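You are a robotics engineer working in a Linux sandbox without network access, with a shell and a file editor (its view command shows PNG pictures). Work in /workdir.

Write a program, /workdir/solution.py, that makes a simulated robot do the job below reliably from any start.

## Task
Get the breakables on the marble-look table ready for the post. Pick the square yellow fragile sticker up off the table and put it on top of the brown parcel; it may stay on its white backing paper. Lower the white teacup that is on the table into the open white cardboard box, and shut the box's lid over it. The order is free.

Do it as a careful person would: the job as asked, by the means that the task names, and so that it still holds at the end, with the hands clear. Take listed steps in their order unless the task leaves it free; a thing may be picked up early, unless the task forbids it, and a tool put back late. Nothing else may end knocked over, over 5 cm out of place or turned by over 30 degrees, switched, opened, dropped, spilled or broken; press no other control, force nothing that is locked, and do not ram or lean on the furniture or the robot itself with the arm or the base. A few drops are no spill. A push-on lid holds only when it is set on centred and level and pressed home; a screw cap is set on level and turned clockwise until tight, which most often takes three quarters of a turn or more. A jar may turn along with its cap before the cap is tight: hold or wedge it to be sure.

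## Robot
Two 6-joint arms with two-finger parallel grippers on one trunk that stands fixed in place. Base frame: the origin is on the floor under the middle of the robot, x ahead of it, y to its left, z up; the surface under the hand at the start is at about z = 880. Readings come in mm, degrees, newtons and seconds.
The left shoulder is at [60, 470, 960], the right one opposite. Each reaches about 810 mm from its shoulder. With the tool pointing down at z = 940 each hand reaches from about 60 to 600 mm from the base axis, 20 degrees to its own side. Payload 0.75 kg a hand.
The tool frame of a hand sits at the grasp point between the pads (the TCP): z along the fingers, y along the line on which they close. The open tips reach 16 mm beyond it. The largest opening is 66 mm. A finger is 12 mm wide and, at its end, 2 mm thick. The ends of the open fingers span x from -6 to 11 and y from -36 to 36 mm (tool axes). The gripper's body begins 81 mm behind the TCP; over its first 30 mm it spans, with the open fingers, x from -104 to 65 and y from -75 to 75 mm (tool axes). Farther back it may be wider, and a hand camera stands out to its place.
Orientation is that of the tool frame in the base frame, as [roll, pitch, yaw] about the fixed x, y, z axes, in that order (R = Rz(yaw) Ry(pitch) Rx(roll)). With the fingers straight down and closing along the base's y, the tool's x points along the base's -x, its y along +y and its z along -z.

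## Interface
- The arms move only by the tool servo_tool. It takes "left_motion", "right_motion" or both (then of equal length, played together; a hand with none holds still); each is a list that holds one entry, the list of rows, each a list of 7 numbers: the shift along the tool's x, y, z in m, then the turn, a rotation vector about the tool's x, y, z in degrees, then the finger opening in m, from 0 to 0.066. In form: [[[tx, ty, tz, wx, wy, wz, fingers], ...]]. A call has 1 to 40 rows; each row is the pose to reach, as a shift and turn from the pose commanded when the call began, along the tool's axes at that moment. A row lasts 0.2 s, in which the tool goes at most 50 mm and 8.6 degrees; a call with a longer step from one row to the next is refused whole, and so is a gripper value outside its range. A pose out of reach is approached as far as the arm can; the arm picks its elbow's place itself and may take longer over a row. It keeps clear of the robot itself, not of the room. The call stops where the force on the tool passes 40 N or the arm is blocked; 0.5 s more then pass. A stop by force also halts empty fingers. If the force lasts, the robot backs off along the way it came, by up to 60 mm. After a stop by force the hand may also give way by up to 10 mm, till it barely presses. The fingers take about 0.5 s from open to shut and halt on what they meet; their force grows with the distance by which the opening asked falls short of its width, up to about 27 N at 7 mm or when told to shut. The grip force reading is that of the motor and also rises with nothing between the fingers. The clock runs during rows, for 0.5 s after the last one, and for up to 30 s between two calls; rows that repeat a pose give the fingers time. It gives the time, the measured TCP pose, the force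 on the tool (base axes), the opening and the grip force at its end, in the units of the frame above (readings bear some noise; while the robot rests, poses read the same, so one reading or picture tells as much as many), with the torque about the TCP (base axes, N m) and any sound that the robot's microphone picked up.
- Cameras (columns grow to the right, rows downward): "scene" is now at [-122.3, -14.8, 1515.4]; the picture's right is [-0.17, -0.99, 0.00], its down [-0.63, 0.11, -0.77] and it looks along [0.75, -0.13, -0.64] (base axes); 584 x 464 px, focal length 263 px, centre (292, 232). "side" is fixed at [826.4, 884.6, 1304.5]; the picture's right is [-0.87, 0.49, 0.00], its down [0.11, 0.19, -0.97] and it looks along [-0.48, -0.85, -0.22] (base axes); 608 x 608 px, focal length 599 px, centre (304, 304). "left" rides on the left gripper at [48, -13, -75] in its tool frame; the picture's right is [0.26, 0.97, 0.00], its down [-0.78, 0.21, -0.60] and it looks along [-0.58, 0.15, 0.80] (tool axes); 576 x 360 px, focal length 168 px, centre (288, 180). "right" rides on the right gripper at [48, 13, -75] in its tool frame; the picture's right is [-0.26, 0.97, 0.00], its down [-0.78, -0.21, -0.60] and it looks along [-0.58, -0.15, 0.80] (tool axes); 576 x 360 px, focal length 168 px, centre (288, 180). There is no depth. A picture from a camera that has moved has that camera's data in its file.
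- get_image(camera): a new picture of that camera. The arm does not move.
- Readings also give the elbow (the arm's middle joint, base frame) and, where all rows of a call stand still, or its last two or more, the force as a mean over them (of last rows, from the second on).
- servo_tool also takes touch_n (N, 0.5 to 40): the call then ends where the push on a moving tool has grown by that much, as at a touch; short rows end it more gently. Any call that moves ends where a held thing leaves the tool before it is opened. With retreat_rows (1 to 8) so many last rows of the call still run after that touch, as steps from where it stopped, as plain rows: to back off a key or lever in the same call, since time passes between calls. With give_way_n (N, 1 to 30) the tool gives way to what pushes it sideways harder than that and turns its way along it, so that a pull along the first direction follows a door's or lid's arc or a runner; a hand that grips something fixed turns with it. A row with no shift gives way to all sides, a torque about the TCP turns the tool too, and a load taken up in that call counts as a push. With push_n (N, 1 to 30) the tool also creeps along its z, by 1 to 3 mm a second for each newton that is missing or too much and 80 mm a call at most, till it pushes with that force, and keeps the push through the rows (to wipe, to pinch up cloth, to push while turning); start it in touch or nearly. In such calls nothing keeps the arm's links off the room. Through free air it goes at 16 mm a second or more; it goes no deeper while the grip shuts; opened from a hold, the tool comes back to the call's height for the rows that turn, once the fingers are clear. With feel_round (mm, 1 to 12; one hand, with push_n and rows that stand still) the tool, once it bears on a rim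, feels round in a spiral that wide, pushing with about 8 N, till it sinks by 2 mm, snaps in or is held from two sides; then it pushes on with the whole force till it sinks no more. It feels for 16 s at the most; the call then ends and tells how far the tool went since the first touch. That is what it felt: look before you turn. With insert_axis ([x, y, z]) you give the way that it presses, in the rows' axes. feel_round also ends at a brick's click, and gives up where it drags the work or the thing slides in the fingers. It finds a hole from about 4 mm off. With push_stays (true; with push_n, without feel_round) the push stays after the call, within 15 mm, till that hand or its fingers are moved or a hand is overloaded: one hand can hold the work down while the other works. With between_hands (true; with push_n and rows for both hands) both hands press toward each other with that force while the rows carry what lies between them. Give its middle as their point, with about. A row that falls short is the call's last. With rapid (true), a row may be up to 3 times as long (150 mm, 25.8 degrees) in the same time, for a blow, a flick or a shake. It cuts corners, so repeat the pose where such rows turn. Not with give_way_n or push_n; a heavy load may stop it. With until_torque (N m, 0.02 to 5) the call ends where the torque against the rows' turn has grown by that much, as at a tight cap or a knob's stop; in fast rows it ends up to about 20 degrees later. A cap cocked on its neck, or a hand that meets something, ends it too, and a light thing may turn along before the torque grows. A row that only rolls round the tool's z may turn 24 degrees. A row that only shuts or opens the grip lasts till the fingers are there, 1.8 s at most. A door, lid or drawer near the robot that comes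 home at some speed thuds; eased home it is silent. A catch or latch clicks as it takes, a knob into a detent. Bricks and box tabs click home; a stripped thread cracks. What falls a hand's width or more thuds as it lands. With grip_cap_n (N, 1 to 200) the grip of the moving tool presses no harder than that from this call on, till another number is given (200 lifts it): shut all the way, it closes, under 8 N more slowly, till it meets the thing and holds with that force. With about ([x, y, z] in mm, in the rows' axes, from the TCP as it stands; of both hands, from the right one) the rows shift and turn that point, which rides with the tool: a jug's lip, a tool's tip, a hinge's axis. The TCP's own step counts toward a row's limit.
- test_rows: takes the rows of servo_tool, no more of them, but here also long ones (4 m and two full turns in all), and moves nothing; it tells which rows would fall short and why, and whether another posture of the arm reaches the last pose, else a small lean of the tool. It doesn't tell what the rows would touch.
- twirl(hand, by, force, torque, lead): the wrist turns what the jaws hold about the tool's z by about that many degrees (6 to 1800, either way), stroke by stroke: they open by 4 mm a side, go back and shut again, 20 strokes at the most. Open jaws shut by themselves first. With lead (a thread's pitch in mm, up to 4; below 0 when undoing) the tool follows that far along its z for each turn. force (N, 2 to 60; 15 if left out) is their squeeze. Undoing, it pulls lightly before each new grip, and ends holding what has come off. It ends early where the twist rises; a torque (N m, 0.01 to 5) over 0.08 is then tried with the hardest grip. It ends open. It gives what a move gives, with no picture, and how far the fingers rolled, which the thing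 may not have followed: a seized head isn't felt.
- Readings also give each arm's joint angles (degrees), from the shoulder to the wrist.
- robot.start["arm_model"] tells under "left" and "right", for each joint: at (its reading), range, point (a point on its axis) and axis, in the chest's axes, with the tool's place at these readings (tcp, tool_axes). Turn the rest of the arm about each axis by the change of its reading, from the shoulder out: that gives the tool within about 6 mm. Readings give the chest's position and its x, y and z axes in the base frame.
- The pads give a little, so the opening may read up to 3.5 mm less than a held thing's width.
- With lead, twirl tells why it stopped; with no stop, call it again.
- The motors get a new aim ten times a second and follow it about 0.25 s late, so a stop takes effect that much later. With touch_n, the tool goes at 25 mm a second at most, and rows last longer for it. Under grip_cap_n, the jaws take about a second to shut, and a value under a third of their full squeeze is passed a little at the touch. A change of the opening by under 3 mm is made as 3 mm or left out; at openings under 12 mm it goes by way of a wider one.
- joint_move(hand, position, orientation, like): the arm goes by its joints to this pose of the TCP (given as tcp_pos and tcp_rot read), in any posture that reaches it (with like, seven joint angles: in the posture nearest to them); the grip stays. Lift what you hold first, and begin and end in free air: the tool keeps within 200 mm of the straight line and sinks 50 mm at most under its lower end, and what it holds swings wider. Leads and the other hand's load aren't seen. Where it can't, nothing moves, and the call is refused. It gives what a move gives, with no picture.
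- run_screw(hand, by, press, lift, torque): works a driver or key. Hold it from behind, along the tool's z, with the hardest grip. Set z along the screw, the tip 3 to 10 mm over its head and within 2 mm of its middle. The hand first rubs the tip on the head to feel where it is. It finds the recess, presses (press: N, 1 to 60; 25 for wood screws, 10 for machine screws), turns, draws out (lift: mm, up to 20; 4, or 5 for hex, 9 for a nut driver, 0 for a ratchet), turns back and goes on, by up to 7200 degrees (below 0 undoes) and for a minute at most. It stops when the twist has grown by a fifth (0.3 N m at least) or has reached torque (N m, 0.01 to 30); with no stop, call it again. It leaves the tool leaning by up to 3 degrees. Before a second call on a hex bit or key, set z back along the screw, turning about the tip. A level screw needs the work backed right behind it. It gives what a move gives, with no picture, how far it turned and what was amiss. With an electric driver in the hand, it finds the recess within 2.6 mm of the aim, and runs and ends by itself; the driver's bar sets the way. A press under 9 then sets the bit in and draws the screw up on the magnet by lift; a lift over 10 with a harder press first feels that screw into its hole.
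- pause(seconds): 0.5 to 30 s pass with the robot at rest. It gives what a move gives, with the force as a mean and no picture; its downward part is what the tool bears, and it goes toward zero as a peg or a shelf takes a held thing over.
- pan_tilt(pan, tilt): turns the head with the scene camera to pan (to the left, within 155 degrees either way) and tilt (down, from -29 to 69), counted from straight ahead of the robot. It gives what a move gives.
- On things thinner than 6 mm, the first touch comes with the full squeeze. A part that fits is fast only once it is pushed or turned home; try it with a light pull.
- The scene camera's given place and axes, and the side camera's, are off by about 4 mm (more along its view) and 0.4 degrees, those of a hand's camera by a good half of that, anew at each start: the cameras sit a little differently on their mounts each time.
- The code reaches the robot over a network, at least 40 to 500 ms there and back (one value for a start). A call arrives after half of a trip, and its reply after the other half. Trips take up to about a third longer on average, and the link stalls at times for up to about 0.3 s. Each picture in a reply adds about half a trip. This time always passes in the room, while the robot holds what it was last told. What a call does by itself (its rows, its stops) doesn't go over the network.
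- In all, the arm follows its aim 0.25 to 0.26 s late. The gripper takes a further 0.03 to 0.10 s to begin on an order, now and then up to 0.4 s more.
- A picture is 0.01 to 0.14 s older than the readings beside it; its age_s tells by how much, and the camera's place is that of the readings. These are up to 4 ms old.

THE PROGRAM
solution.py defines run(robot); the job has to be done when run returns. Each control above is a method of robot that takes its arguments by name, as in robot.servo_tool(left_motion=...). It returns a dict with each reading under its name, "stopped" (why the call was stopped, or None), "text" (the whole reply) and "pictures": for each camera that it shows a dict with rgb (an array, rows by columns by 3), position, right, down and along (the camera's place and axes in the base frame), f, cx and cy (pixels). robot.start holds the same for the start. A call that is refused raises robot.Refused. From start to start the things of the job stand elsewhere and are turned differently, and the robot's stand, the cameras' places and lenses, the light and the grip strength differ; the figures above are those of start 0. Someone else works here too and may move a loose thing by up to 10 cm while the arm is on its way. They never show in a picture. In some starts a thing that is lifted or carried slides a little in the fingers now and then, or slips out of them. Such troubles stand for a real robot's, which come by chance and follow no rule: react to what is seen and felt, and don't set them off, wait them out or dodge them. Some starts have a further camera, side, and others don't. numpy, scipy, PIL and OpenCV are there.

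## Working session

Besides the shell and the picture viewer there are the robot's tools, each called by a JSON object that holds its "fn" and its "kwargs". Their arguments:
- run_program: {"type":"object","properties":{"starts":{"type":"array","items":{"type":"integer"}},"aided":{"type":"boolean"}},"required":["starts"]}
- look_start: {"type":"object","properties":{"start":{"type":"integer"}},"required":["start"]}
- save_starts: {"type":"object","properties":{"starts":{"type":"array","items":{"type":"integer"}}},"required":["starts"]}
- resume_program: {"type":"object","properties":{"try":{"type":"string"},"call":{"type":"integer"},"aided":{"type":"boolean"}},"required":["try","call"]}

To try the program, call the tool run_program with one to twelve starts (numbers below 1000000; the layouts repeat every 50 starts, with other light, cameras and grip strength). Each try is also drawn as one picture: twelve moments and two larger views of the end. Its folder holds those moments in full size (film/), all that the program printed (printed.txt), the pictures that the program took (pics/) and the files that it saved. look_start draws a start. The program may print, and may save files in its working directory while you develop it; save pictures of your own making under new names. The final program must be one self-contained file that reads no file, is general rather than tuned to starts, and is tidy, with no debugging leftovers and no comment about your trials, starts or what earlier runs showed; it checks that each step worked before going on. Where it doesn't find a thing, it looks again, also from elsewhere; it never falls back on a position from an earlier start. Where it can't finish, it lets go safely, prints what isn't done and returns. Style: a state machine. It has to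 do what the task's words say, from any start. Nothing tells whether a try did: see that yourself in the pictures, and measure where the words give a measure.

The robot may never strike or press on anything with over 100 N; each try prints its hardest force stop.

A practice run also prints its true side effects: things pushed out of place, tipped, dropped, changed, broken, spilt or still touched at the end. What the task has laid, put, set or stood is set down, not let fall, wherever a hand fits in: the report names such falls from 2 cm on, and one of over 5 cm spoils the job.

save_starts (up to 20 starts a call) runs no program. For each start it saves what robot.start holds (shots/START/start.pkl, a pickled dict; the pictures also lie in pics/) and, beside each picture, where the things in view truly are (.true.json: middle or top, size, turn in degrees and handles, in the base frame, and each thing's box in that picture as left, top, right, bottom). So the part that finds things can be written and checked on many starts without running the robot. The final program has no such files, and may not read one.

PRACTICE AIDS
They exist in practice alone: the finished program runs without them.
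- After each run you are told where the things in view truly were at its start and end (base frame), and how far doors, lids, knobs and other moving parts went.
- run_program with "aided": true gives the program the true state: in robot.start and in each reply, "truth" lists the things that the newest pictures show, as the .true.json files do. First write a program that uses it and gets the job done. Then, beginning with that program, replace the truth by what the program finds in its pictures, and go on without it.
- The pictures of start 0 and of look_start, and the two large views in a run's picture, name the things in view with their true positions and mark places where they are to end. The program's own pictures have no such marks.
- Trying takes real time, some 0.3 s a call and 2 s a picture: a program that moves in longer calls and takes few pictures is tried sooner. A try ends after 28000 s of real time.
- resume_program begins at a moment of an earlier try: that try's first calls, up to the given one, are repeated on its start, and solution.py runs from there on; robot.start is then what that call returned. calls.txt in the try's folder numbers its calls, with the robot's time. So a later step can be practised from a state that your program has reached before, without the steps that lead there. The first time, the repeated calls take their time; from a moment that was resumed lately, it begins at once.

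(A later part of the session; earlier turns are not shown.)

```bash
cd /workdir; cat src/head.py src/geom.py src/things.py
```

```text
"""Lower the teacup into the mailer box, shut its lid, and put the fragile sticker on the parcel.

Lengths are in mm and angles in degrees, in the robot's base frame. The place of a thing on the
table is [x, y, yaw]. Things are found by fitting edge models to pictures: roughly with the head
camera, then closely with the camera of the hand that is about to touch them.
"""
import itertools

import cv2
import numpy as np
from scipy.linalg import block_diag
from scipy.ndimage import gaussian_filter, map_coordinates
from scipy.spatial.transform import Rotation

TABLE = 880.0
WORK_AREA = np.array([(170.0, -680.0), (850.0, 680.0)])
UP = np.array([0.0, 0.0, 1.0])

PARCEL = np.array([118.0, 170.0, 94.0])
CUP_RADIUS, CUP_HEIGHT = 43.0, 62.0
BOX = np.array([160.0, 130.0, 75.0])
WALL = 2.5
HINGE = np.array([0.0, 65.0, 76.0])
LID_LENGTH, LID_FLAP, LID_TAB, LID_OPEN = 134.5, 27.0, 40.0, 105.0
TAPE_RADIUS, TAPE_HEIGHT = 54.0, 48.0


class Setback(Exception):
    """A step did not turn out as planned; the state machine looks again and retries."""


# ---------------------------------------------------------------- geometry

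def turn(axis, degrees):
    """Rotation about the x, y or z axis; an array of angles gives an array of rotations."""
    angle = np.radians(np.asarray(degrees, float))
    i = "xyz".index(axis)
    j, k = (i + 1) % 3, (i + 2) % 3
    m = np.zeros(angle.shape + (3, 3))
    m[..., i, i] = 1
    m[..., j, j] = m[..., k, k] = np.cos(angle)
    m[..., k, j] = np.sin(angle)
    m[..., j, k] = -np.sin(angle)
    return m


def from_vector(degrees):
    return Rotation.from_rotvec(degrees, degrees=True).as_matrix()


def to_vector(rotation):
    return Rotation.from_matrix(rotation).as_rotvec(degrees=True)


def apply(rotation, vector):
    return (rotation @ np.asarray(vector, float)[..., None])[..., 0]


def unit(vector):
    return vector / np.linalg.norm(vector, axis=-1, keepdims=True)


def wrap(degrees, period=360):
    return (np.asarray(degrees) + period / 2) % period - period / 2


def heading(degrees):
    return turn("z", degrees)[..., 0]


def bearing(vector):
    return np.degrees(np.arctan2(vector[..., 1], vector[..., 0]))


def on_table(place, points=(0, 0, 0)):
    """Points given in a thing's own frame, in the base frame."""
    return np.asarray(points, float) @ turn("z", place[2]).T + [place[0], place[1], TABLE]


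def in_frame(place, points):
    """Points of the base frame, in a thing's own frame."""
    return (points - on_table(place)) @ turn("z", place[2])


def on_lid(angle, points):
    """Points of the lid (along the hinge, from the hinge, out of its top) in the box's frame."""
    return (np.asarray(points, float) * [1, -1, 1]) @ turn("x", -angle).T + HINGE


def leaning(azimuth, tilt, roll):
    """Tool axes whose fingers point down, lean by tilt toward azimuth and are rolled about z."""
    return turn("z", azimuth) @ turn("y", 180 - np.asarray(tilt, float)) @ turn("z", roll)


def combinations(*choices):
    return [values.ravel() for values in np.meshgrid(*choices, indexing="ij")]


# ---------------------------------------------------------------- things

class Block:
    def __init__(self, centre, size, axes=np.eye(3)):
        self.centre, self.size, self.axes = np.asarray(centre, float), np.asarray(size, float), axes

    def placed(self, place):
        return Block(on_table(place, self.centre), self.size, turn("z", place[2]) @ self.axes)

    def distance(self, points):
        gap = np.abs((points - self.centre) @ self.axes) - self.size / 2
        return np.linalg.norm(np.maximum(gap, 0), axis=-1) + np.minimum(gap.max(-1), 0)

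    def hides(self, eye, points):
        start, ray = (points - self.centre) @ self.axes, (eye - points) @ self.axes + 1e-9
        one, other = (-self.size / 2 - start) / ray, (self.size / 2 - start) / ray
        enter = np.maximum(np.minimum(one, other).max(-1), 3 / np.linalg.norm(ray, axis=-1))
        return enter < np.minimum(np.maximum(one, other).min(-1), 1)


class Drum:
    def __init__(self, centre, radius, height):
        self.centre, self.radius, self.height = np.asarray(centre, float), radius, height

    def placed(self, place):
        return Drum(on_table(place, self.centre), self.radius, self.height)

    def distance(self, points):
        side = np.linalg.norm((points - self.centre)[..., :2], axis=-1) - self.radius
        above = np.abs(points[..., 2] - self.centre[2]) - self.height / 2
        return np.hypot(np.maximum(side, 0), np.maximum(above, 0)) + np.minimum(np.maximum(side, above), 0)

    def hides(self, eye, points):
        way = points + np.linspace(4, 200, 40)[:, None, None] * unit(eye - points)
        return (self.distance(way) < -2).any(0)


def polyline(corners, spacing=10):
    """Edgels along a chain of corners. An edgel is a point and a second one a little along the edge."""
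    edgels = []
    for start, end in zip(np.asarray(corners, float), corners[1:]):
        count = max(int(np.linalg.norm(end - start) / spacing), 1)
        points = start + (end - start) * (np.arange(count)[:, None] + 0.5) / count
        edgels.append(np.stack([points, points + unit(end - start)], 1))
    return np.concatenate(edgels)


def rectangle(half_x, half_y, z):
    return np.array([(x * half_x, y * half_y, z) for x, y in [(1, 1), (-1, 1), (-1, -1), (1, -1), (1, 1)]], float)


def cuboid(size, top_inset=0.0):
    x, y, z = size / [2, 2, 1]
    uprights = [polyline([corner, corner + UP * z]) for corner in rectangle(x, y, 0)[:4]]
    return np.concatenate([polyline(rectangle(x - top_inset, y - top_inset, z)), polyline(rectangle(x, y, 0))] + uprights)


def circle(radius, z, angles=np.arange(0, 360, 9)):
    return (np.asarray(radius)[..., None, None] * heading(np.stack([angles, angles + 1], -1))
            + np.asarray(z)[..., None, None] * UP)


def round_outline(profile, eye):
    """The outline of a body of revolution with the given (radius, z) profile, seen from the eye."""
    radius, z = polyline(profile, 4)[:, 0].T
    slope = np.gradient(radius, z)
    cosine = (radius + slope * (eye[2] - z)) / (np.hypot(eye[0], eye[1]) + 1e-6)
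    seen = cosine < 1
    return np.concatenate([circle(radius[seen], z[seen], bearing(eye) + side * np.degrees(np.arccos(cosine[seen])))
                           for side in (1, -1)])


class Thing:
    """A thing's model in its own frame: solids, edges, and spots whose colour is known."""

    period = 360
    channel = "all"
    warmth = (-0.15, 0.17)

    def __init__(self):
        self.place = None
        self.lift = 0.0

    def solids(self):
        return []

    def awkward(self, eye):
        """From 0 to 1, how much of what matters the thing itself hides from the eye."""
        return 0

    def obstacles(self):
        return [] if self.place is None else [solid.placed(self.place) for solid in self.solids()]

    def unhidden(self, edgels, eye):
        for solid in self.solids():
            edgels = edgels[~solid.hides(eye, edgels[:, 0])]
        return edgels


class Sticker(Thing):
    """The sheet curls: the two corners on its x axis stand clear of what it lies on."""

    name, period, channel, warmth, yaw_step = "sticker", 180, "warm", (0.5, 1.0), 10
    spots = np.array([(x, y, 4) for x in (-24, 0, 24) for y in (-24, 0, 24)], float)

    @staticmethod
    def height(x, y):
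        return 0.5 + 13.5 * (x / 69) ** 2 + 3.5 * (y / 69) ** 2

    def edges(self, eye):
        edgels = polyline(rectangle(49, 49, 0) @ turn("z", 45).T, 7)
        edgels[..., 2] = self.height(edgels[..., 0], edgels[..., 1])
        return edgels


class Parcel(Thing):
    name, period, warmth, yaw_step = "parcel", 180, (0.17, 0.55), 6
    spots = polyline(rectangle(50, 77, 94), 45)[:, 0]

    def solids(self):
        return [Block(PARCEL * UP / 2, PARCEL)]

    def edges(self, eye):
        return self.unhidden(cuboid(PARCEL), eye)


class Tape(Thing):
    name, period, warmth, yaw_step = "tape", 1, (0.42, 1.0), 1
    spots = circle(46, TAPE_HEIGHT, np.arange(0, 360, 40))[:, 0]

    def solids(self):
        return [Drum(UP * TAPE_HEIGHT / 2, TAPE_RADIUS, TAPE_HEIGHT)]

    def edges(self, eye):
        rings = [circle(TAPE_RADIUS, TAPE_HEIGHT), circle(38, TAPE_HEIGHT), circle(TAPE_RADIUS, 0)]
        return self.unhidden(np.concatenate(rings), eye)


class Cup(Thing):
    """The handle points along x. It is left out of the edges until its direction is known."""

    name, period, yaw_step = "cup", 1, 1
    spots = circle(36, CUP_HEIGHT, np.arange(0, 360, 60))[:, 0]
    profile = np.array([(24, 4), (30.5, 13), (39, 26), (41.2, 40), (42.4, 60)], float)
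    loop = np.array([(46, 0, 50), (54, 0, 53), (62.5, 0, 48), (64.5, 0, 38), (60, 0, 29), (51, 0, 23), (40, 0, 19)])

    def solids(self):
        return [Drum((0, 0, 46), CUP_RADIUS, 32), Drum((0, 0, 15), 32, 30), Block((55, 0, 38), (30, 12, 40))]

    def edges(self, eye):
        return np.concatenate([circle(CUP_RADIUS - 1, CUP_HEIGHT - 0.5, np.arange(0, 360, 6)), round_outline(self.profile, eye)])

    def handle_edges(self, eye):
        middle = polyline(self.loop, 3)
        aside = 4.5 * unit(np.cross(middle[:, 1] - middle[:, 0], eye - middle[:, 0]))[:, None]
        edgels = np.concatenate([middle + aside, middle - aside])
        return edgels[~self.solids()[0].hides(eye, edgels[:, 0])]


class Box(Thing):
    """The hinge runs along x on the +y side; `lid` is the angle by which the lid stands open."""

    name, yaw_step = "box", 6
    spots = polyline(rectangle(65, 50, 70), 50)[:, 0]

    def __init__(self):
        super().__init__()
        self.lid = LID_OPEN

    def walls(self):
        x, y, z = BOX
        return ([Block((side * (x - WALL) / 2, 0, z / 2), (WALL, y, z)) for side in (1, -1)]
                + [Block((0, side * (y - WALL) / 2, z / 2), (x, WALL, z)) for side in (1, -1)])

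    def lid_parts(self, angle):
        parts = [((0, LID_LENGTH / 2, 1.25), (BOX[0], LID_LENGTH, WALL)),
                 ((0, LID_LENGTH - 1, -LID_FLAP / 2), (BOX[0], WALL, LID_FLAP)),
                 ((0, LID_LENGTH - 1, -LID_TAB / 2), (34, WALL, LID_TAB))]
        parts += [((side * 82, 70, -9), (WALL, 110, 20)) for side in (1, -1)]
        return [Block(on_lid(angle, centre), size, turn("x", -angle)) for centre, size in parts]

    def solids(self):
        return self.walls() + self.lid_parts(self.lid)

    def awkward(self, eye):
        rim = polyline(rectangle(70, 55, BOX[2]))[:, 0]
        return np.any([part.hides(eye, rim) for part in self.lid_parts(self.lid)], axis=0).mean()

    def lid_edges(self, angle):
        far = LID_LENGTH
        chains = [[(81.5, 0, 2), (81.5, far, 2), (-81.5, far, 2), (-81.5, 0, 2)],
                  [(80, far, 0), (80, far, -LID_FLAP), (17, far, -LID_FLAP)],
                  [(-80, far, 0), (-80, far, -LID_FLAP), (-17, far, -LID_FLAP)],
                  [(17, far, -LID_TAB), (-17, far, -LID_TAB)],
                  [(82.5, 15, -19.5), (82.5, 125, -19.5)], [(-82.5, 15, -19.5), (-82.5, 125, -19.5)]]
        return np.concatenate([polyline(on_lid(angle, chain)) for chain in chains])

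    def edges(self, eye):
        return self.unhidden(np.concatenate([cuboid(BOX, WALL / 2), self.lid_edges(self.lid)]), eye)
```

```bash
cd /workdir; cat src/arm.py
```

```text
# ---------------------------------------------------------------- arms

# Spheres (x, y, z, radius) that cover the hand, in the tool's frame. A finger's y counts from its pad.
FINGER_SPHERES = np.array([(x, r - 1, z, r) for z, r, xs in [
    (14, 3, (0, 5.5)), (5, 4.5, (-2, 7)), (-9, 7, (-4, 2.5, 9)), (-27, 11.5, (-7, 2.5, 12)),
    (-47, 15, (-11, 2.5, 16)), (-68, 15, (-9, 14))] for x in xs], float)
BODY_SPHERES = np.array(
    [(x, y, -91, 16) for x in (-11, 16) for y in np.linspace(-63, 63, 9)]
    + [(-84, 0, -109, 31), (-50, 0, -118, 24)]
    + [(0, 0, z, 28) for z in (-118, -140, -162, -184)], float)
FOREARM_SPHERES = np.array(
    [(0, y, z, 22) for y in (-24, 0, 24) for z in (0, -28, -56, -84)]
    + [(0, 0, z, 22) for z in np.linspace(-112, -280, 7)], float)
FINGER_OUTLINE = np.array([(17.2, 23.5, -30.7), (7.8, 0.6, 17.9), (-2.3, 0.4, 17.3), (-25.6, 6.8, -47.5)])
TIP = np.array([2.5, 0.0, 16.0])


class Arm:
    """One arm. Its joints are [yaw, shoulder, elbow, forearm roll, wrist bend, hand roll].

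    Plans are made in true joint angles. These differ from the motors' readings by `offset`,
    which the hand's camera measures, and the readings trail the command by a friction lag.
    """

    LOW = np.array([-120.0, -85.0, 0.0, -165.0, 12.0, -168.0])
    HIGH = np.array([120.0, 78.0, 160.0, 165.0, 121.0, 168.0])
    SPAN = 594.0

    def __init__(self, robot, side):
        self.robot, self.side = robot, side
        model = robot.start["arm_model"][side]
        joints = np.array(model["point"], float)
        self.shoulder = joints[1] + robot.start["chest position"]
        self.upper = np.linalg.norm(joints[3] - joints[1])
        self.fore = np.linalg.norm(joints[5] - joints[3])
        self.hand = np.linalg.norm(model["tcp"] - joints[5])
        self.offset = np.zeros(6)
        self.doubt = np.diag([0.7, 1.2, 1.5, 2.5, 2.0, 2.5]) ** 2
        self.lag_rising = np.array([0.3, 0.1, 0.5, -0.1, 0.0, 0.2])
        self.lag_falling = np.array([0.0, -1.6, 0.0, -0.3, -0.4, -0.1])
        self.read(robot.start)
        self.aim = self.reading.copy()
        self.opening = min(self.width, 66.0)
        self.load = np.zeros((0, 4))
        position, axes = self.pose()
        eye, eye_axes = camera_pose(robot.start["pictures"][side])
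        self.stated_eye, self.eye_axes = (eye - position) @ axes, axes.T @ eye_axes
        self.eye = self.stated_eye

    def read(self, reply):
        position = np.array(reply[self.side + "_tcp_pos"], float)
        axes = Rotation.from_euler("xyz", reply[self.side + "_tcp_rot"], degrees=True).as_matrix()
        self.reading = self.solve(position, axes)[0]
        self.force = np.array(reply[self.side + "_force"], float)
        self.width = reply[self.side + "_width"]
        self.text = reply["text"]

    def reading_at(self, eye, eye_axes):
        """The joint readings that go with the stated pose of the hand's camera."""
        axes = eye_axes @ self.eye_axes.T
        return self.solve(eye - axes @ self.stated_eye, axes)[0]

    @property
    def joints(self):
        return self.reading + self.offset

    def links(self, q):
        """Wrist position, forearm axes and tool axes."""
        yaw = turn("z", q[..., 0])
        forearm = yaw @ turn("y", q[..., 1] + q[..., 2]) @ turn("z", q[..., 3])
        wrist = self.shoulder + self.upper * (yaw @ turn("y", q[..., 1]))[..., 2] + self.fore * forearm[..., 2]
        return wrist, forearm, forearm @ turn("y", q[..., 4]) @ turn("z", q[..., 5])

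    def pose(self, q=None):
        wrist, _, axes = self.links(self.joints if q is None else np.asarray(q))
        return wrist + self.hand * axes[..., 2], axes

    def solve(self, position, axes):
        """Joints for a pose, and the room left to the nearest limit (mm of reach or degrees)."""
        v = position - self.hand * axes[..., 2] - self.shoulder
        span = np.linalg.norm(v, axis=-1)
        elbow = np.arccos(np.clip((span ** 2 - self.upper ** 2 - self.fore ** 2) / (2 * self.upper * self.fore), -1, 1))
        lift = np.arctan2(np.hypot(v[..., 0], v[..., 1]), v[..., 2])
        lift = lift - np.arctan2(self.fore * np.sin(elbow), self.upper + self.fore * np.cos(elbow))
        yaw, lift, elbow = bearing(v), np.degrees(lift), np.degrees(elbow)
        m = np.swapaxes(turn("z", yaw) @ turn("y", lift + elbow), -1, -2) @ axes
        q = np.stack([yaw, lift, elbow, bearing(m[..., :, 2]), np.degrees(np.arccos(np.clip(m[..., 2, 2], -1, 1))),
                      bearing(m[..., 2, :] * [-1, 1, 1])], -1)
        room = np.minimum(q - self.LOW, self.HIGH - q)[..., [0, 1, 3, 4, 5]].min(-1)
        return q, np.minimum(room, np.minimum(self.upper + self.fore - 4 - span, self.HIGH[2] - elbow))

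    def leaned(self, position, axes, pivot):
        """The pose tipped about the pivot toward the shoulder just enough to be in reach; also that turn."""
        a, b = pivot - self.shoulder, position - self.hand * axes[..., 2] - pivot
        across = unit(np.cross(a, UP))
        along, sideways = (a * b).sum(-1), (a * np.cross(across, b)).sum(-1)
        allowed = (self.SPAN ** 2 - (a * a).sum(-1) - (b * b).sum(-1)) / 2
        angle = np.arctan2(sideways, along) + np.arccos(np.clip(allowed / np.hypot(along, sideways), -1, 1))
        tip = from_vector(across * np.degrees(np.where(along > allowed, angle, 0))[..., None])
        return pivot + apply(tip, position - pivot), tip @ axes, tip

    def spheres(self, q, opening, fingers=True):
        """Centres and radii of the spheres that cover the hand and the forearm."""
        parts = [BODY_SPHERES, [[*self.eye, 17]], self.load]
        if fingers:
            finger = FINGER_SPHERES + [0, opening / 2, 0, 0]
            parts += [finger, finger * [1, -1, 1, 1]]
        local = np.vstack(parts)
        wrist, forearm, axes = self.links(q)
        hand = (local[:, :3] + UP * self.hand) @ np.swapaxes(axes, -1, -2)
        arm = FOREARM_SPHERES[:, :3] @ np.swapaxes(forearm, -1, -2)
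        return wrist[..., None, :] + np.concatenate([hand, arm], -2), np.r_[local[:, 3], FOREARM_SPHERES[:, 3]]

    def clearance(self, q, opening, obstacles, fingers=True, floor=TABLE):
        """Least gap to the obstacles and to the floor, which the fingers alone may touch."""
        centres, radii = self.spheres(q, opening, fingers)
        gap = (centres[..., 2] - radii - floor)[..., radii > 15].min(-1)
        for obstacle in obstacles:
            gap = np.minimum(gap, (obstacle.distance(centres) - radii).min(-1))
        return gap

    def between(self, start, end, step=22.0):
        """Joint angles from start to end, at most step mm and 6 degrees of the tool apart."""
        dense = np.linspace(start, end, 13)
        position, axes = self.pose(dense)
        shift = np.linalg.norm(np.diff(position, axis=0), axis=1).max()
        angle = np.linalg.norm(to_vector(np.swapaxes(axes[:-1], 1, 2) @ axes[1:]), axis=1).max()
        count = int(np.ceil(12 * max(shift / step, angle / 5, 1e-3)))
        return np.linspace(start, end, count + 1)[1:]

    def line(self, position, axes=None, step=8.0, about=(0, 0, 0)):
        """Joint angles along which the tool's point `about` goes straight to its place in the given pose."""
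        here, facing = self.pose()
        axes = facing if axes is None else axes
        spin = to_vector(facing.T @ axes)
        start, end = here + facing @ about, position + axes @ about
        count = int(np.ceil(max(np.linalg.norm(end - start) / step, np.linalg.norm(spin) / 4, 1e-3)))
        share = np.arange(1, count + 1)[:, None] / count
        facings = facing @ from_vector(share * spin)
        path, room = self.solve(start + share * (end - start) - facings @ np.asarray(about, float), facings)
        if room.min() < -6:
            raise Setback("the %s hand cannot reach that far" % self.side)
        return path

    def follow(self, path, opening=None, hold=0, free=True, **options):
        """Run through the joint angles, leading the joints by their friction. True if stopped."""
        readings = np.vstack([self.reading, np.asarray(path) - self.offset])
        lag, aims = self.aim - self.reading, []
        turned_at, rising = self.reading.copy(), np.zeros(6)
        for reading in readings[1:]:
            moved = reading - turned_at
            going = np.abs(moved) > 0.06
            rising = np.where(going, np.sign(moved), rising)
            turned_at = np.where(going, reading, turned_at)
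            lag = np.where(rising > 0, self.lag_rising, np.where(rising < 0, self.lag_falling, lag))
            aims.append(reading + lag)
        openings = np.linspace(self.opening, self.opening if opening is None else opening, len(aims) + 1)[1:]
        before = self.reading
        stopped = self.command(aims + aims[-1:] * hold, list(openings) + [openings[-1]] * hold, **options)
        if free and not stopped:
            sliding = (self.reading - before) * rising > 0.15
            error = self.aim - self.reading - np.where(rising > 0, self.lag_rising, self.lag_falling)
            change = np.clip(np.where(sliding, error, 0), -1.5, 1.5)
            self.lag_rising += change * np.where(rising > 0, 1, 0.7)
            self.lag_falling += change * np.where(rising < 0, 1, 0.7)
        return stopped

    def command(self, aims, openings, **options):
        """Send joint aims as rows, split where a step is too long for one row. True if stopped."""
        steps, last = [], self.aim
        for aim, opening in zip(aims, openings):
            (p0, p1), (r0, r1) = self.pose([last, aim])
            parts = int(max(np.linalg.norm(p1 - p0) / 42, np.linalg.norm(to_vector(r0.T @ r1)) / 7.5)) + 1
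            steps += [(q, opening) for q in np.linspace(last, aim, parts + 1)[1:]]
            last = aim
        for first in range(0, len(steps), 40):
            chunk = steps[first:first + 40]
            origin, frame = self.pose(self.aim)
            positions, axes = self.pose([q for q, _ in chunk])
            rows = np.column_stack([(positions - origin) @ frame / 1000, to_vector(frame.T @ axes),
                                    np.clip([w / 1000 for _, w in chunk], 0, 0.066)])
            reply = self.robot.servo_tool(**{self.side + "_motion": [rows.tolist()]}, **options)
            self.read(reply)
            if reply["stopped"]:
                self.aim, self.opening = self.aim_after_stop(chunk)
                return True
            self.aim, self.opening = chunk[-1]
        return False

    def aim_after_stop(self, chunk):
        """After a stop the command lies on the rows' way, as far along as the tool got."""
        way = np.vstack([np.linspace(a, b, 20) for a, b in
                         zip([self.aim] + [q for q, _ in chunk], [q for q, _ in chunk])])
        nearest = np.linalg.norm(self.pose(way)[0] - self.pose(self.reading)[0], axis=1).argmin()
        return way[nearest], chunk[nearest // 20][1]

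    def grip(self, opening, hold=3, **options):
        self.command([self.aim] * (hold + 1), [opening] * (hold + 1), **options)

    def move(self, position, axes=None, opening=None, step=8.0, tolerance=2.0, **options):
        """Go straight to a pose in free air and correct until the tool is there."""
        axes = self.pose()[1] if axes is None else axes
        for _ in range(4):
            if self.follow(self.line(position, axes, step), opening, **options):
                raise Setback("the %s hand met something on its way" % self.side)
            if np.linalg.norm(self.pose()[0] - position) < tolerance:
                break

    def raised(self, q, height):
        """Joint angles that hold the hand higher, and nearer to the shoulder where the reach demands it."""
        wrist, _, axes = self.links(q)
        v = wrist - self.shoulder + height * UP
        v[:2] *= min(1, np.sqrt(max(self.SPAN ** 2 - v[2] ** 2, 1e4)) / np.hypot(*v[:2]))
        return np.clip(self.solve(self.shoulder + v + self.hand * axes[:, 2], axes)[0], self.LOW, self.HIGH)

    def route(self, goal, opening, obstacles):
        """A clear way to the goal's joint angles: straight, or else over the things in between."""
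        start = self.joints
        best = None
        for up, down in sorted(itertools.product((0, 40, 80, 130, 190, 260), repeat=2), key=sum):
            corners = [start] + [self.raised(q, height) for q, height in ((start, up), (goal, down)) if height] + [goal]
            path = np.vstack([self.between(a, b) for a, b in zip(corners, corners[1:])])
            position = self.pose(path)[0]
            gap = np.minimum(self.clearance(path, opening, obstacles), position[:, 2] - TABLE - 25)
            from_ends = np.minimum(np.linalg.norm(position - self.pose(start)[0], axis=1),
                                   np.linalg.norm(position - position[-1], axis=1))
            wanted = np.minimum(50, min(gap[0], gap[-1], 25) - 3 + 0.3 * from_ends)
            spare = (gap - wanted).min()
            if best is None or spare > best[0] + 2:
                best = spare, path, gap.min()
            if spare >= 0:
                break
        if best[0] < 0 and best[2] < 3:
            raise Setback("no clear way for the %s arm" % self.side)
        return best[1]

    def travel(self, goal, opening, obstacles):
        if self.follow(self.route(goal, max(opening, self.opening), obstacles), opening):
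            raise Setback("the %s arm met something on its way" % self.side)
```

```bash
cd /workdir; cat src/vision.py src/world.py
```

```text
# ---------------------------------------------------------------- vision

def camera_pose(picture):
    axes = np.column_stack([picture["right"], picture["down"], picture["along"]])
    return np.array(picture["position"], float), Rotation.from_matrix(axes).as_matrix()


def sample(image, pixels, order=1):
    return map_coordinates(image, [pixels[..., 1], pixels[..., 0]], order=order)


def edge_field(channels):
    """Per pixel, a complex number: twice the direction across the edge, and a strength up to 1."""
    total = 0
    for channel in channels:
        slope = cv2.Sobel(channel, cv2.CV_32F, 1, 0) + 1j * cv2.Sobel(channel, cv2.CV_32F, 0, 1)
        total = total + (slope / (np.median(np.abs(slope)) + 1e-3)) ** 2
    return total / (cv2.dilate(np.abs(total), np.ones((5, 5))) + 8)


def evidence(field, pixels, normal, reach):
    """How strongly edges of the right direction respond at these distances across the edgels."""
    across = np.stack([normal.real, normal.imag], -1)
    found = sample(field, pixels[:, None] + reach[:, None] * across[:, None])
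    return np.maximum(2.5 * (found * np.conj(normal[:, None]) ** 2).real - 1.5 * np.abs(found), 0)


class View:
    """A picture, where its camera was, and which of its pixels the robot itself does not cover."""

    def __init__(self, picture, holder=None):
        self.holder = holder
        self.focal, self.middle = picture["f"], np.array([picture["cx"], picture["cy"]]) - 0.5
        self.fixed_pose = camera_pose(picture)
        self.reading = holder.reading_at(*self.fixed_pose) if holder else None
        rgb = cv2.GaussianBlur(picture["rgb"].astype(np.float32), (0, 0), 0.6)
        rgb /= np.median(rgb[rgb[..., 2] >= np.percentile(rgb[..., 2], 65)], axis=0)
        red, blue, self.grey = rgb[..., 0], rgb[..., 2], rgb.mean(2)
        self.warmth = (red - blue) / (red + blue + 0.15)
        self.fields = {"all": edge_field([self.grey, cv2.GaussianBlur(red - blue, (0, 0), 0.7)]),
                       "warm": edge_field([np.clip(self.warmth, 0.1, 0.7) + self.warmth / 8])}
        self.free = np.ones_like(self.grey)

    def pose(self, change=0):
        """Position and axes of the camera; `change` is added to the joint offsets of the arm that holds it."""
        if not self.holder:
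            return self.fixed_pose
        position, axes = self.holder.pose(self.reading + self.holder.offset + change)
        return position + axes @ self.holder.eye, axes @ self.holder.eye_axes

    def cover(self, centres, radii):
        """Mark the pixels in front of which these spheres stand."""
        height, width = self.grey.shape
        rows, columns = np.mgrid[1:height:3, 1:width:3]
        rays = unit(np.dstack([columns - self.middle[0], rows - self.middle[1], np.full(rows.shape, self.focal)]))
        covered = np.zeros(rows.shape, bool)
        for centre, radius in zip(self.relative(centres), radii):
            if centre @ centre > radius ** 2:
                covered |= rays @ centre > np.sqrt(centre @ centre - radius ** 2)
        self.free *= cv2.resize((~covered).astype(np.float32), (width, height)) > 0.9

    def relative(self, points, change=0):
        position, axes = self.pose(change)
        return (points - position) @ axes

    def pixels(self, relative):
        return relative[..., :2] / np.maximum(relative[..., 2:], 1e-3) * self.focal + self.middle

    def project(self, relative_edgels):
        """Pixels of the edgels, and their normals in the picture as complex numbers."""
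        pixels = self.pixels(relative_edgels)
        step = pixels[..., 1, :] - pixels[..., 0, :]
        normal = step[..., 1] - 1j * step[..., 0]
        return pixels[..., 0, :], normal / (np.abs(normal) + 1e-9)

    def shows(self, points, change=0):
        return sample(self.free, self.pixels(self.relative(points, change)), 0) > 0

    def align(self, channel, model, x, prior, widths):
        """Move the unknowns x until model's edgels lie on the picture's edges, searching ever less widely.

        prior is the information matrix of x about 0. Returns x and its information matrix.
        """
        field = self.fields[channel] * self.free
        for width in np.repeat(widths, 3):
            pixels, normal = self.project(model(x))
            reach = np.arange(-2.5 * width - 1, 2.5 * width + 1.01, 0.5)
            weights = evidence(field, pixels, normal, reach) ** 2 * np.exp(-0.5 * (reach / width) ** 2)
            mass = weights.sum(1) + 1e-9
            miss = 1.3 * weights @ reach / mass
            trust = mass / (mass + 0.3) / (0.6 + 0.5 * width) ** 2
            moved = np.array([self.pixels(model(x + nudge)[:, 0]) - pixels for nudge in np.eye(len(x)) * 0.05])
            slopes = (moved[..., 0] * normal.real + moved[..., 1] * normal.imag) / 0.05
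            information = slopes * trust @ slopes.T + prior
            x = x + np.linalg.solve(information, slopes * trust @ miss - prior @ x)
        return x, information

    def support(self, channel, relative_edgels):
        """Per edgel, from 0 to 1, whether the picture has an edge there."""
        pixels, normal = self.project(relative_edgels)
        found = evidence(self.fields[channel], pixels, normal, np.array([-1.0, 0.0, 1.0]))
        return np.minimum(2 * found.max(1), 1)

    def colour(self, thing):
        """1 where a pixel has the thing's colour, 0 where it has not, and in between where it is covered."""
        right = (self.warmth > thing.warmth[0]) & (self.warmth < thing.warmth[1]) & (self.grey > 0.18)
        return np.where(self.free > 0, right, 0.5).astype(np.float32)


class Sighting:
    """A thing's model fitted to one view. A hand's camera also yields a change of its arm's offsets."""

    def __init__(self, view, thing, guess, others, calibrating=False):
        self.view, self.thing, self.others = view, thing, others
        self.guess = np.array(guess, float)
        self.prior = np.diag(np.array([20, 20, 12 if thing.period > 1 else 1e-3]) ** -2.0)
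        if calibrating:
            self.prior = block_diag(self.prior, np.linalg.inv(view.holder.doubt))
        self.x, self.information = np.zeros(len(self.prior)), self.prior

    @property
    def place(self):
        return self.guess + self.x[:3]

    @property
    def change(self):
        return self.x[3:] if len(self.x) > 3 else 0

    def relative(self, points, x=None):
        x = self.x if x is None else x
        return self.view.relative(on_table(self.guess + x[:3], points + self.thing.lift * UP), x[3:] if len(x) > 3 else 0)

    def visible(self, edges):
        """Those of the edges that nothing hides, and their share of all."""
        eye = self.view.pose(self.change)[0]
        edgels = edges(in_frame(self.place, eye - self.thing.lift * UP))
        points = on_table(self.place, edgels[:, 0] + self.thing.lift * UP)
        seen = self.view.shows(points, self.change)
        for obstacle in self.others:
            seen &= ~obstacle.hides(eye, points)
        return edgels[seen], seen.mean()

    def support(self, edgels):
        return self.view.support(self.thing.channel, self.relative(edgels)).sum() / (len(edgels) + 2)

    def fit(self, *stages):
        for widths in stages:
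            edgels = self.visible(self.thing.edges)[0]
            if len(edgels) > 8:
                self.x, self.information = self.view.align(
                    self.thing.channel, lambda x: self.relative(edgels, x), self.x, self.prior, widths)
        edgels, self.share = self.visible(self.thing.edges)
        coloured = sample(self.view.colour(self.thing), self.view.pixels(self.relative(self.thing.spots)), 0)
        self.score = self.support(edgels) * min(0.55 + 1.1 * self.share, 1) * min(0.55 + coloured.mean(), 1)
        return self


def guesses(view, thing, low, high, count):
    """The places between two corners on the table at which the thing's edges and colour fit best."""
    eye, axes = view.pose()
    distance = np.linalg.norm(on_table([*(low + high) / 2, 0]) - eye)
    step = 5.0 if thing.period == 1 else 7.0
    field = view.fields[thing.channel] * view.free
    field = gaussian_filter(field, 0.5 * step * view.focal / distance).astype(np.complex64)
    colour = view.colour(thing)
    half = max(int(distance / 9 / step), 5)
    patch = step * np.arange(-half, half + 1)
    shifts = np.column_stack(combinations(patch, patch, 0))
    size = np.array(colour.shape[::-1]) - 1

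    def spread_out(relative):
        pixels = view.pixels((relative + (shifts @ axes)[:, None]).astype(np.float32))
        columns, rows = np.clip(pixels + 0.5, 0, size).astype(int).T
        return rows.T, columns.T

    found = []
    centres = [np.arange(a + patch[-1], b + patch[-1], len(patch) * step) for a, b in zip(low, high)]
    for x, y, yaw in zip(*combinations(*centres, np.arange(0, thing.period, thing.yaw_step))):
        place = np.array([x, y, yaw])
        coloured = colour[spread_out(view.relative(on_table(place, thing.spots + thing.lift * UP)))].mean(1)
        if coloured.max() > 0.3:
            edgels = thing.edges(in_frame(place, eye - thing.lift * UP)) + thing.lift * UP
            relative = view.relative(on_table(place, edgels[::max(len(edgels) // 40, 1)]))
            score = (field[spread_out(relative[:, 0])] @ np.conj(view.project(relative)[1]) ** 2).real
            score *= np.minimum(coloured + 0.2, 1) / len(relative)
            found += [(score[i], *(place + shifts[i])) for i in np.argsort(-score)[:12]]
    best = []
    for _, *place in sorted(found, reverse=True):
        if all(np.hypot(*(place - b)[:2]) > 18 or abs(wrap(place[2] - b[2], thing.period)) > 15 for b in best):
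            best.append(np.array(place))
            if len(best) == count:
                break
    return best


def apart(thing, place, other):
    """How far two places of a thing differ, in mm at its rim."""
    return np.hypot(*(place - other)[:2]) + abs(wrap(place[2] - other[2], thing.period)) * 1.2


class World:
    """The things on the table, and the looking that keeps their places up to date."""

    SURE, LIKELY = 0.72, 0.58

    def __init__(self, robot, arms):
        self.robot, self.arms = robot, arms
        self.things = [Parcel(), Box(), Tape(), Cup(), Sticker()]
        self.parcel, self.box, self.tape, self.cup, self.sticker = self.things
        self.held = None
        for arm in arms:
            self.calibrate_eye(arm)

    def calibrate_eye(self, arm):
        """Find where the camera truly sits on the hand, from the outline of the fingers."""
        view = View(self.robot.start["pictures"][arm.side], arm)
        finger = polyline(FINGER_OUTLINE + [0, arm.width / 2, 0], 3)
        edgels = np.concatenate([finger, finger * [1, -1, 1]]) - arm.eye
        shift = view.align("all", lambda x: (edgels - x) @ arm.eye_axes, np.zeros(3), np.eye(3) / 9, (8, 4, 2, 1))[0]
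        if view.support("all", (edgels - shift) @ arm.eye_axes).mean() > self.SURE:
            arm.eye = arm.eye + shift

    def obstacles(self, *without):
        return [solid for thing in self.things if thing not in without + (self.held,) for solid in thing.obstacles()]

    def view(self, arm=None):
        camera = arm.side if arm else "scene"
        view = View(self.robot.get_image(camera=camera)["pictures"][camera], arm)
        for each in self.arms:
            centres, radii = each.spheres(each.joints, each.width)
            view.cover(centres, radii + (1.5 if each is arm else 7))
        return view

    def search(self, view, thing, area, calibrating=False):
        others = self.obstacles(thing)
        wide = (4, 2) if calibrating else (2,)
        sightings = [Sighting(view, thing, guess, others, calibrating).fit(wide, (1,))
                     for guess in guesses(view, thing, *area, 8)]
        return max(sightings, key=lambda sighting: sighting.score, default=None)

    def sight(self, view, thing, calibrating=False):
        """The thing in this view: where it was, else near there, else anywhere. None if it is not seen."""
        best, areas = None, [WORK_AREA]
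        if thing.place is not None:
            best = Sighting(view, thing, thing.place, self.obstacles(thing), calibrating).fit((6, 3), (1.5, 1))
            if best.share < 0.3 and not calibrating:
                return None
            areas = [thing.place[:2] + [[-130], [130]]] + ([] if view.holder else areas)
        for area in areas:
            if best is None or best.score < self.SURE:
                found = self.search(view, thing, area, calibrating)
                if found and (best is None or found.score > best.score + 0.04):
                    best = found
        return best if best and best.score > self.LIKELY else None

    def survey(self):
        """Look with the head camera, which is too rough to notice small shifts. Returns the things seen."""
        view, seen = self.view(), []
        for thing in self.things:
            sighting = None if thing is self.held else self.sight(view, thing)
            if sighting:
                seen.append(thing)
                if thing.place is None or apart(thing, thing.place, sighting.place) > 35:
                    thing.place = sighting.place
        return seen

    def inspect(self, arm, target):
        """Look closely at the target and what stands round it. Returns the target's sighting."""
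        view = self.view(arm)
        sighting = self.sight(view, target, calibrating=True)
        if not sighting:
            raise Setback("the %s is not where it was" % target.name)
        target.place = sighting.place
        arm.offset = arm.offset + sighting.change
        arm.doubt = np.linalg.inv(sighting.information)[3:, 3:] + np.eye(6) * 0.3 ** 2
        for thing in self.things:
            if thing not in (target, self.held) and thing.place is not None:
                if np.hypot(*(thing.place - target.place)[:2]) < 330:
                    other = self.sight(view, thing)
                    if other and other.score > self.SURE:
                        thing.place = other.place
        return Sighting(view, target, target.place, sighting.others)

    def find_handle(self, sighting):
        """Turn the cup's model until its handle lies on the picture's. False if none stands out."""
        yaws, scores = np.arange(0, 360, 3), []
        for sighting.guess[2] in yaws:
            edgels = sighting.visible(self.cup.handle_edges)[0]
            scores.append(sighting.support(edgels) * min(len(edgels) / 16, 1))
        scores = gaussian_filter(scores, 0.8, mode="wrap")
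        yaw = yaws[scores.argmax()]
        if scores.max() < max(0.45, scores[abs(wrap(yaws - yaw)) > 25].max() + 0.12):
            return False
        self.cup.place[2] = yaw
        return True
```

```bash
cd /workdir; cat src/plan.py src/dev.py devlib.py truthlib.py t10.py view.py mont.py
```

```text
# ---------------------------------------------------------------- planning

def best_index(merit, complaint):
    if not len(merit) or not np.isfinite(merit.max()):
        raise Setback(complaint)
    return merit.argmax()


def judge_poses(arm, poses, opening, obstacles, **options):
    """Least joint room and least clearance along rows of poses (position, axes), per candidate."""
    room = np.min([arm.solve(*pose)[1] for pose in poses], axis=0)
    gap = np.full(len(room), -np.inf)
    within = room > 0
    gap[within] = np.min([arm.clearance(arm.solve(position[within], axes[within])[0], opening, obstacles, **options)
                          for position, axes in poses], axis=0) if within.any() else 0
    return room, gap


def plan_look(arm, world, thing, distance):
    """Joint angles from which the hand's camera sees the thing well, in the part of its view above the fingers."""
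    centre = on_table(thing.place, thing.spots.mean(0) + thing.lift * UP)
    lean, tilt, roll, stretch = combinations(np.arange(-60, 61, 30), (0, 15, 30, 45), np.arange(-180, 180, 30), (1, 1.25))
    axes = leaning(bearing(centre - arm.shoulder) + lean, tilt, roll)
    position = centre - apply(axes, arm.eye + distance * stretch[:, None] * unit(np.array([-0.08, 0, 1])))
    obstacles = world.obstacles()
    room, gap = judge_poses(arm, [(position, axes)], 66, obstacles)
    q = arm.solve(position, axes)[0]
    merit = np.minimum(gap, 50) + np.minimum(room, 10) - 0.3 * tilt - 30 * stretch - 0.06 * abs(q - arm.joints).max(1)
    merit[gap < 15] = -np.inf
    for i in np.argsort(-merit)[:80]:
        eye = position[i] + axes[i] @ arm.eye
        points = on_table(thing.place, thing.edges(in_frame(thing.place, eye))[:, 0] + thing.lift * UP)
        hidden = np.any([solid.hides(eye, points) for solid in world.obstacles(thing)], axis=0)
        merit[i] += 1000 - 60 * np.mean(hidden) - 60 * thing.awkward(in_frame(thing.place, eye))
    return q[best_index(merit, "no place to look at the %s from" % thing.name)]


CUP_OPENING, CUP_RELEASE, CUP_HOVER, CUP_CARRY = 30.0, 16.0, 62.0, 105.0


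def rim_grips():
    """Ways to pinch the cup's wall: the tool's position and axes in the cup's frame, and its tilt."""
    angle, tilt, roll = combinations(np.arange(60, 301, 20), (0, -12, 12, -24, 24, -36, 36), (0, 180))
    axes = turn("z", angle) @ turn("y", 3) @ leaning(90, tilt, roll)
    at_rim = (CUP_RADIUS - 2.2) * heading(angle) + CUP_HEIGHT * UP
    return at_rim + apply(axes, 25 * UP - TIP), axes, abs(tilt)


def cup_spheres():
    rings = [circle(radius - size, z, np.arange(0, 360, 30))[:, 0] for radius, z, size in ((43, 52, 14), (39, 26, 16))]
    centres = np.vstack(rings + [[(0, 0, 22), (58, 0, 44), (55, 0, 28)]])
    return np.column_stack([centres, [14] * 12 + [16] * 12 + [22, 11, 10]])


def holding(arm, foot, yaw, grip):
    """The tool's pose that holds the cup's foot there, and the cup's axes: it leans where the reach is short."""
    spin = turn("z", yaw)
    position, axes, tip = arm.leaned(foot + apply(spin, grip[0]), spin @ grip[1], foot)
    return position, axes, tip @ spin


def plan_setting_down(arm, world, grips):
    """For each grip, the best place of the cup in the box (in the box's frame) and its merit."""
    box, spheres, obstacles = world.box, cup_spheres(), world.obstacles(world.cup)
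    spots = np.column_stack(combinations((0, -9, 9), (0, -5), np.arange(0, 360, 15)))
    spots = spots[abs(wrap(spots[:, 2], 180)) <= 60]
    grip, spot = combinations(np.arange(len(grips[0])), np.arange(len(spots)))
    merit, gap = np.zeros(len(grip)), np.full(len(grip), 30.0)
    for height, most_lean in ((0, 15), (CUP_CARRY / 2, 25), (CUP_CARRY, 35)):
        live = np.flatnonzero(gap > 3)
        foot = on_table(box.place, spots[spot[live]] * [1, 1, 0] + (WALL + height) * UP)
        position, axes, cup_axes = holding(arm, foot, box.place[2] + spots[spot[live], 2], [g[grip[live]] for g in grips])
        lean = np.degrees(np.arccos(np.clip(cup_axes[:, 2, 2], -1, 1)))
        room, hand_gap = judge_poses(arm, [(position, axes)], CUP_RELEASE, obstacles)
        centres = foot[:, None] + spheres[:, :3] @ np.swapaxes(cup_axes, 1, 2)
        cup_gap = np.min([(solid.distance(centres) - spheres[:, 3]).min(1) for solid in box.obstacles()], axis=0)
        gap[live] = np.where(lean < most_lean, np.min([gap[live], hand_gap, cup_gap], axis=0), -np.inf)
        merit[live] += 0.13 * np.minimum(room, 8) + 0.03 * np.clip(hand_gap, 0, 30) - 2 * lean / most_lean
    merit = np.where(gap > 3, merit + gap, -np.inf).reshape(-1, len(spots))
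    return spots[merit.argmax(1)], merit.max(1)


def plan_cup_grip(arm, world):
    """A grip that takes the cup where it stands and can also set it down in the box."""
    grip_position, grip_axes, tilt = rim_grips()
    position, axes = on_table(world.cup.place, grip_position), turn("z", world.cup.place[2]) @ grip_axes
    poses = [(position + height * UP, axes) for height in (0, CUP_HOVER)]
    room, gap = judge_poses(arm, poses, CUP_OPENING, world.obstacles(world.cup))
    merit = 0.3 * np.minimum(gap, 35) + 0.4 * np.minimum(room, 10) - 0.12 * tilt
    merit -= 0.008 * abs(arm.solve(position, axes)[0] - arm.joints).max(1)
    usable = np.flatnonzero(gap > 5)
    if not len(usable):
        raise Setback("no room to take the cup")
    merit = merit[usable] + plan_setting_down(arm, world, (grip_position[usable], grip_axes[usable]))[1]
    best = usable[best_index(merit, "no grip brings the cup into the box")]
    return grip_position[best], grip_axes[best], merit.max()


# ---- dev helpers
import builtins, pickle, time
np.set_printoptions(precision=1, suppress=True, linewidth=200)
_log=[]
def print(*a):
    if not _log: _log.append(open('log.txt','w'))
    builtins.print(*a,file=_log[0],flush=True)
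_cmd=Arm.command
def _command(self,aims,openings,**o):
    s=_cmd(self,aims,openings,**o); L=self.text.split('\n')
    print(f"[{self.side[0]} {L[0]}] n={len(aims)} p={self.pose()[0]} q={self.joints.round()} lag={self.aim-self.reading} F={self.force} w={self.width}",o or '',[l[:150] for l in L if not l.startswith(('t:','left_','right_','chest','head','left joints','right joints'))] or '')
    return s
Arm.command=_command
def simple(T):
    T={t['name']:t for t in T}; o={}
    if 'fragile sticker' in T:
        st=T['fragile sticker']; c=np.array(st['own_corners']); v=c[1]-c[3]
        o['sticker']=np.array([*st['centre'][:2],np.degrees(np.arctan2(v[1],v[0]))])
    if 'small parcel' in T: p=T['small parcel']; o['parcel']=np.array([*p['centre'][:2],p['yaw']])
    if 'teacup' in T:
        c=T['teacup']; a=np.radians(c['yaw']); o['cup']=np.array([c['centre'][0]-13*np.cos(a),c['centre'][1]-13*np.sin(a),c['yaw']])
    if 'white mailer box lid' in T:
        l=T['white mailer box lid']; ax=l['axis']; yaw=np.degrees(np.arctan2(-ax[1],-ax[0])); b=T.get('mailer box') or T.get('white mailer box')
        if b: o['box']=np.array([*(b.get('centre') or b['top'])[:2],b['yaw']])
        else: a=np.radians(yaw); o['box']=np.array([l['pivot'][0]+65*np.sin(a),l['pivot'][1]-65*np.cos(a),yaw])
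    if 'roll of warning tape' in T: o['tape']=np.array([*T['roll of warning tape']['centre'][:2],0])
    return o
def true_world(d):
    w=World(); w.places=simple(d['truth']); return w
def brief(d):
    T={t['name']:t for t in d['truth']}; o=[]
    for n in('teacup','mailer box'):
        if n in T: o.append(f"{n} {T[n]['centre']} yaw {T[n]['yaw']} tilt {T[n]['tilt']} z {T[n]['foot_top_z']}")
    if 'white mailer box lid' in T: o.append(f"lid {T['white mailer box lid']['now']}")
    print('   TRUTH',*o)
import numpy as np,cv2,time,sys,pickle,glob,json
for f in('head','geom','things','arm','vision','world','plan'): exec(open(f'/workdir/src/{f}.py').read())
np.set_printoptions(precision=1,suppress=True,linewidth=200)
from truthlib import load
from mont import mont
class Fake:
    def __init__(s,d): s.start=d
def arms_of(d):
    r=Fake(d); return [Arm(r,'left'),Arm(r,'right')]
def view_of(d,cam,arms):
    h={a.side:a for a in arms}.get(cam); v=View(d['pictures'][cam],h)
    for a in arms: v.cover(*a.spheres(a.joints,a.width))
    return v
def draw(pic,sights,c=None,half=200,w=480,free=None):
    v=sights[0].view; c=on_table(sights[0].place,(0,0,50)) if c is None else c
    rel=v.relative(c); uv=v.pixels(rel); k=w/(2*half*v.focal/rel[2]); M=np.array([[k,0,w/2-k*uv[0]],[0,k,w/2-k*uv[1]]])
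    im=cv2.warpAffine(pic['rgb'][...,::-1],M,(w,w),flags=cv2.INTER_CUBIC); im=np.clip(255*(im/np.percentile(im,99.5))**.8,0,255).astype(np.uint8)
    fr=cv2.warpAffine(v.free,M,(w,w))<.5; im[fr]=im[fr]*.7+[60,0,0]
    for s,col in zip(sights,[(0,0,255),(0,200,0),(255,0,255),(0,255,255),(255,255,0)]):
        e,_=s.visible(s.thing.edges)
        for u in (v.pixels(s.relative(e[:,0]))-uv)*k+w/2: cv2.circle(im,tuple(u.round().astype(int)),1,col,-1)
    return im
KINDS={'box':Box,'cup':Cup,'parcel':Parcel,'sticker':Sticker,'tape':Tape}

def world_of(s):
    d,T=load(s); r=Fake(d); arms=[Arm(r,'left'),Arm(r,'right')]; W=World(r,arms)
    for t in W.things:
        if t.name in T: t.place=np.r_[T[t.name],0][:3].astype(float)
    return W,arms,d,T
import pickle, json, glob, os, numpy as np
def load(s):
    d=pickle.load(open(f'/workdir/shots/{s}/start.pkl','rb')); T={}
    for f in glob.glob(f'/workdir/shots/{s}/pics/*.true.json'):
        for t in json.load(open(f))['things']: T[t['name']]=t
    return d,simple(T)
def simple(T):
    if isinstance(T,list): T={t['name']:t for t in T}
    o={}
    if 'fragile sticker' in T:
        st=T['fragile sticker']; c=np.array(st['own_corners']); v=c[1]-c[3]
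        o['sticker']=np.array([*st['centre'][:2],np.degrees(np.arctan2(v[1],v[0]))]); o['corners']=c
    if 'small parcel' in T: p=T['small parcel']; o['parcel']=np.array([*p['centre'][:2],p['yaw']])
    if 'teacup' in T:
        c=T['teacup']; a=np.radians(c['yaw']); o['cup']=np.array([c['centre'][0]-13*np.cos(a),c['centre'][1]-13*np.sin(a),c['yaw']])
    if 'white mailer box lid' in T:
        l=T['white mailer box lid']; ax=l['axis']; yaw=np.degrees(np.arctan2(-ax[1],-ax[0]))
        b=T.get('white mailer box')
        if b: o['box']=np.array([*b['top'][:2],b['yaw']])
        else:
            a=np.radians(yaw); o['box']=np.array([l['pivot'][0]+65*np.sin(a),l['pivot'][1]-65*np.cos(a),yaw])
        o['lid']=l['now']
    if 'roll of warning tape' in T: o['tape']=np.array(T['roll of warning tape']['centre'][:2])
    return o
from devlib import *
for s in range(40):
    W,(L,R),d,T=world_of(s); t0=time.time()
    try:
        gp,ga,m=plan_cup_grip(R,W); t1=time.time()-t0; spot,mm=plan_setting_down(R,W,(gp[None],ga[None])); o=[]
        for h in(0,52,105):
            p,a,c=holding(R,on_table(W.box.place,spot[0]*[1,1,0]+(WALL+h)*UP),W.box.place[2]+spot[0,2],(gp,ga)); q,room=R.solve(p,a)
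            o.append('lean %.0f room %.0f gap %.0f |'%(np.degrees(np.arccos(min(c[2,2],1))),room,R.clearance(q,16,W.obstacles(W.cup))))
        if mm[0]<19: print(s,'merit %.1f set %.1f'%(m,mm[0]),'phi',round(float(bearing(gp))),'tilt',round(np.degrees(np.arccos(-ga[2,2]))),'spot',spot[0],'t %.1f'%t1,*o)
    except Setback as e: print(s,e)
import sys,glob,cv2,numpy as np,json
from mont import mont
# view.py run cam out cols w [x y z halfsize_mm] [first last]
run,cam,out,cols,w=sys.argv[1:6]; w=int(w); A=[float(a) for a in sys.argv[6:]]
run=glob.glob(f'/workdir/runs/{run}*')[0]
fs=sorted(glob.glob(f'{run}/pics/*_{cam}.png'),key=lambda f:int(f.split('/')[-1].split('_')[0]))[1:]
if len(A) in(2,6): fs=fs[int(A[-2]):int(A[-1])]
ims=[]
for f in fs:
    im=cv2.imread(f); im=(255*(im/255.)**0.7).astype(np.uint8)
    if len(A)>=4:
        d=json.load(open(f[:-4]+'.json')); v=np.array(A[:3])-d['position']; z=v@d['along']; cx=d['cx']+d['f']*(v@d['right'])/z; cy=d['cy']+d['f']*(v@d['down'])/z; k=w/(2*A[3]*d['f']/z)
        im=cv2.warpAffine(im,np.array([[k,0,w/2-k*cx],[0,k,w*.4-k*cy]]),(w,int(w*.8)),flags=cv2.INTER_CUBIC)
    ims.append(im)
mont(ims,out,int(cols),w,[f.split('/')[-1][:-4] for f in fs]); print(len(fs))
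import sys, cv2, numpy as np
def mont(files,out,cols=3,w=584,labels=None):
    ims=[]
    for i,f in enumerate(files):
        im=cv2.imread(f) if isinstance(f,str) else f
        h=int(round(im.shape[0]*w/im.shape[1]))
        im=cv2.resize(im,(w,h),interpolation=cv2.INTER_CUBIC if w>im.shape[1] else cv2.INTER_AREA)
        if labels: cv2.putText(im,str(labels[i]),(4,16),0,0.5,(0,255,255),1)
        ims.append(im)
    H=max(i.shape[0] for i in ims)
    ims=[cv2.copyMakeBorder(i,0,H-i.shape[0],0,0,0) for i in ims]
    while len(ims)%cols: ims.append(np.zeros_like(ims[0]))
    cv2.imwrite(out,np.vstack([np.hstack(ims[i:i+cols]) for i in range(0,len(ims),cols)]))
if __name__=='__main__':
    mont(sys.argv[4:],sys.argv[1],int(sys.argv[2]),int(sys.argv[3]),[f[-22:] for f in sys.argv[4:]])
```

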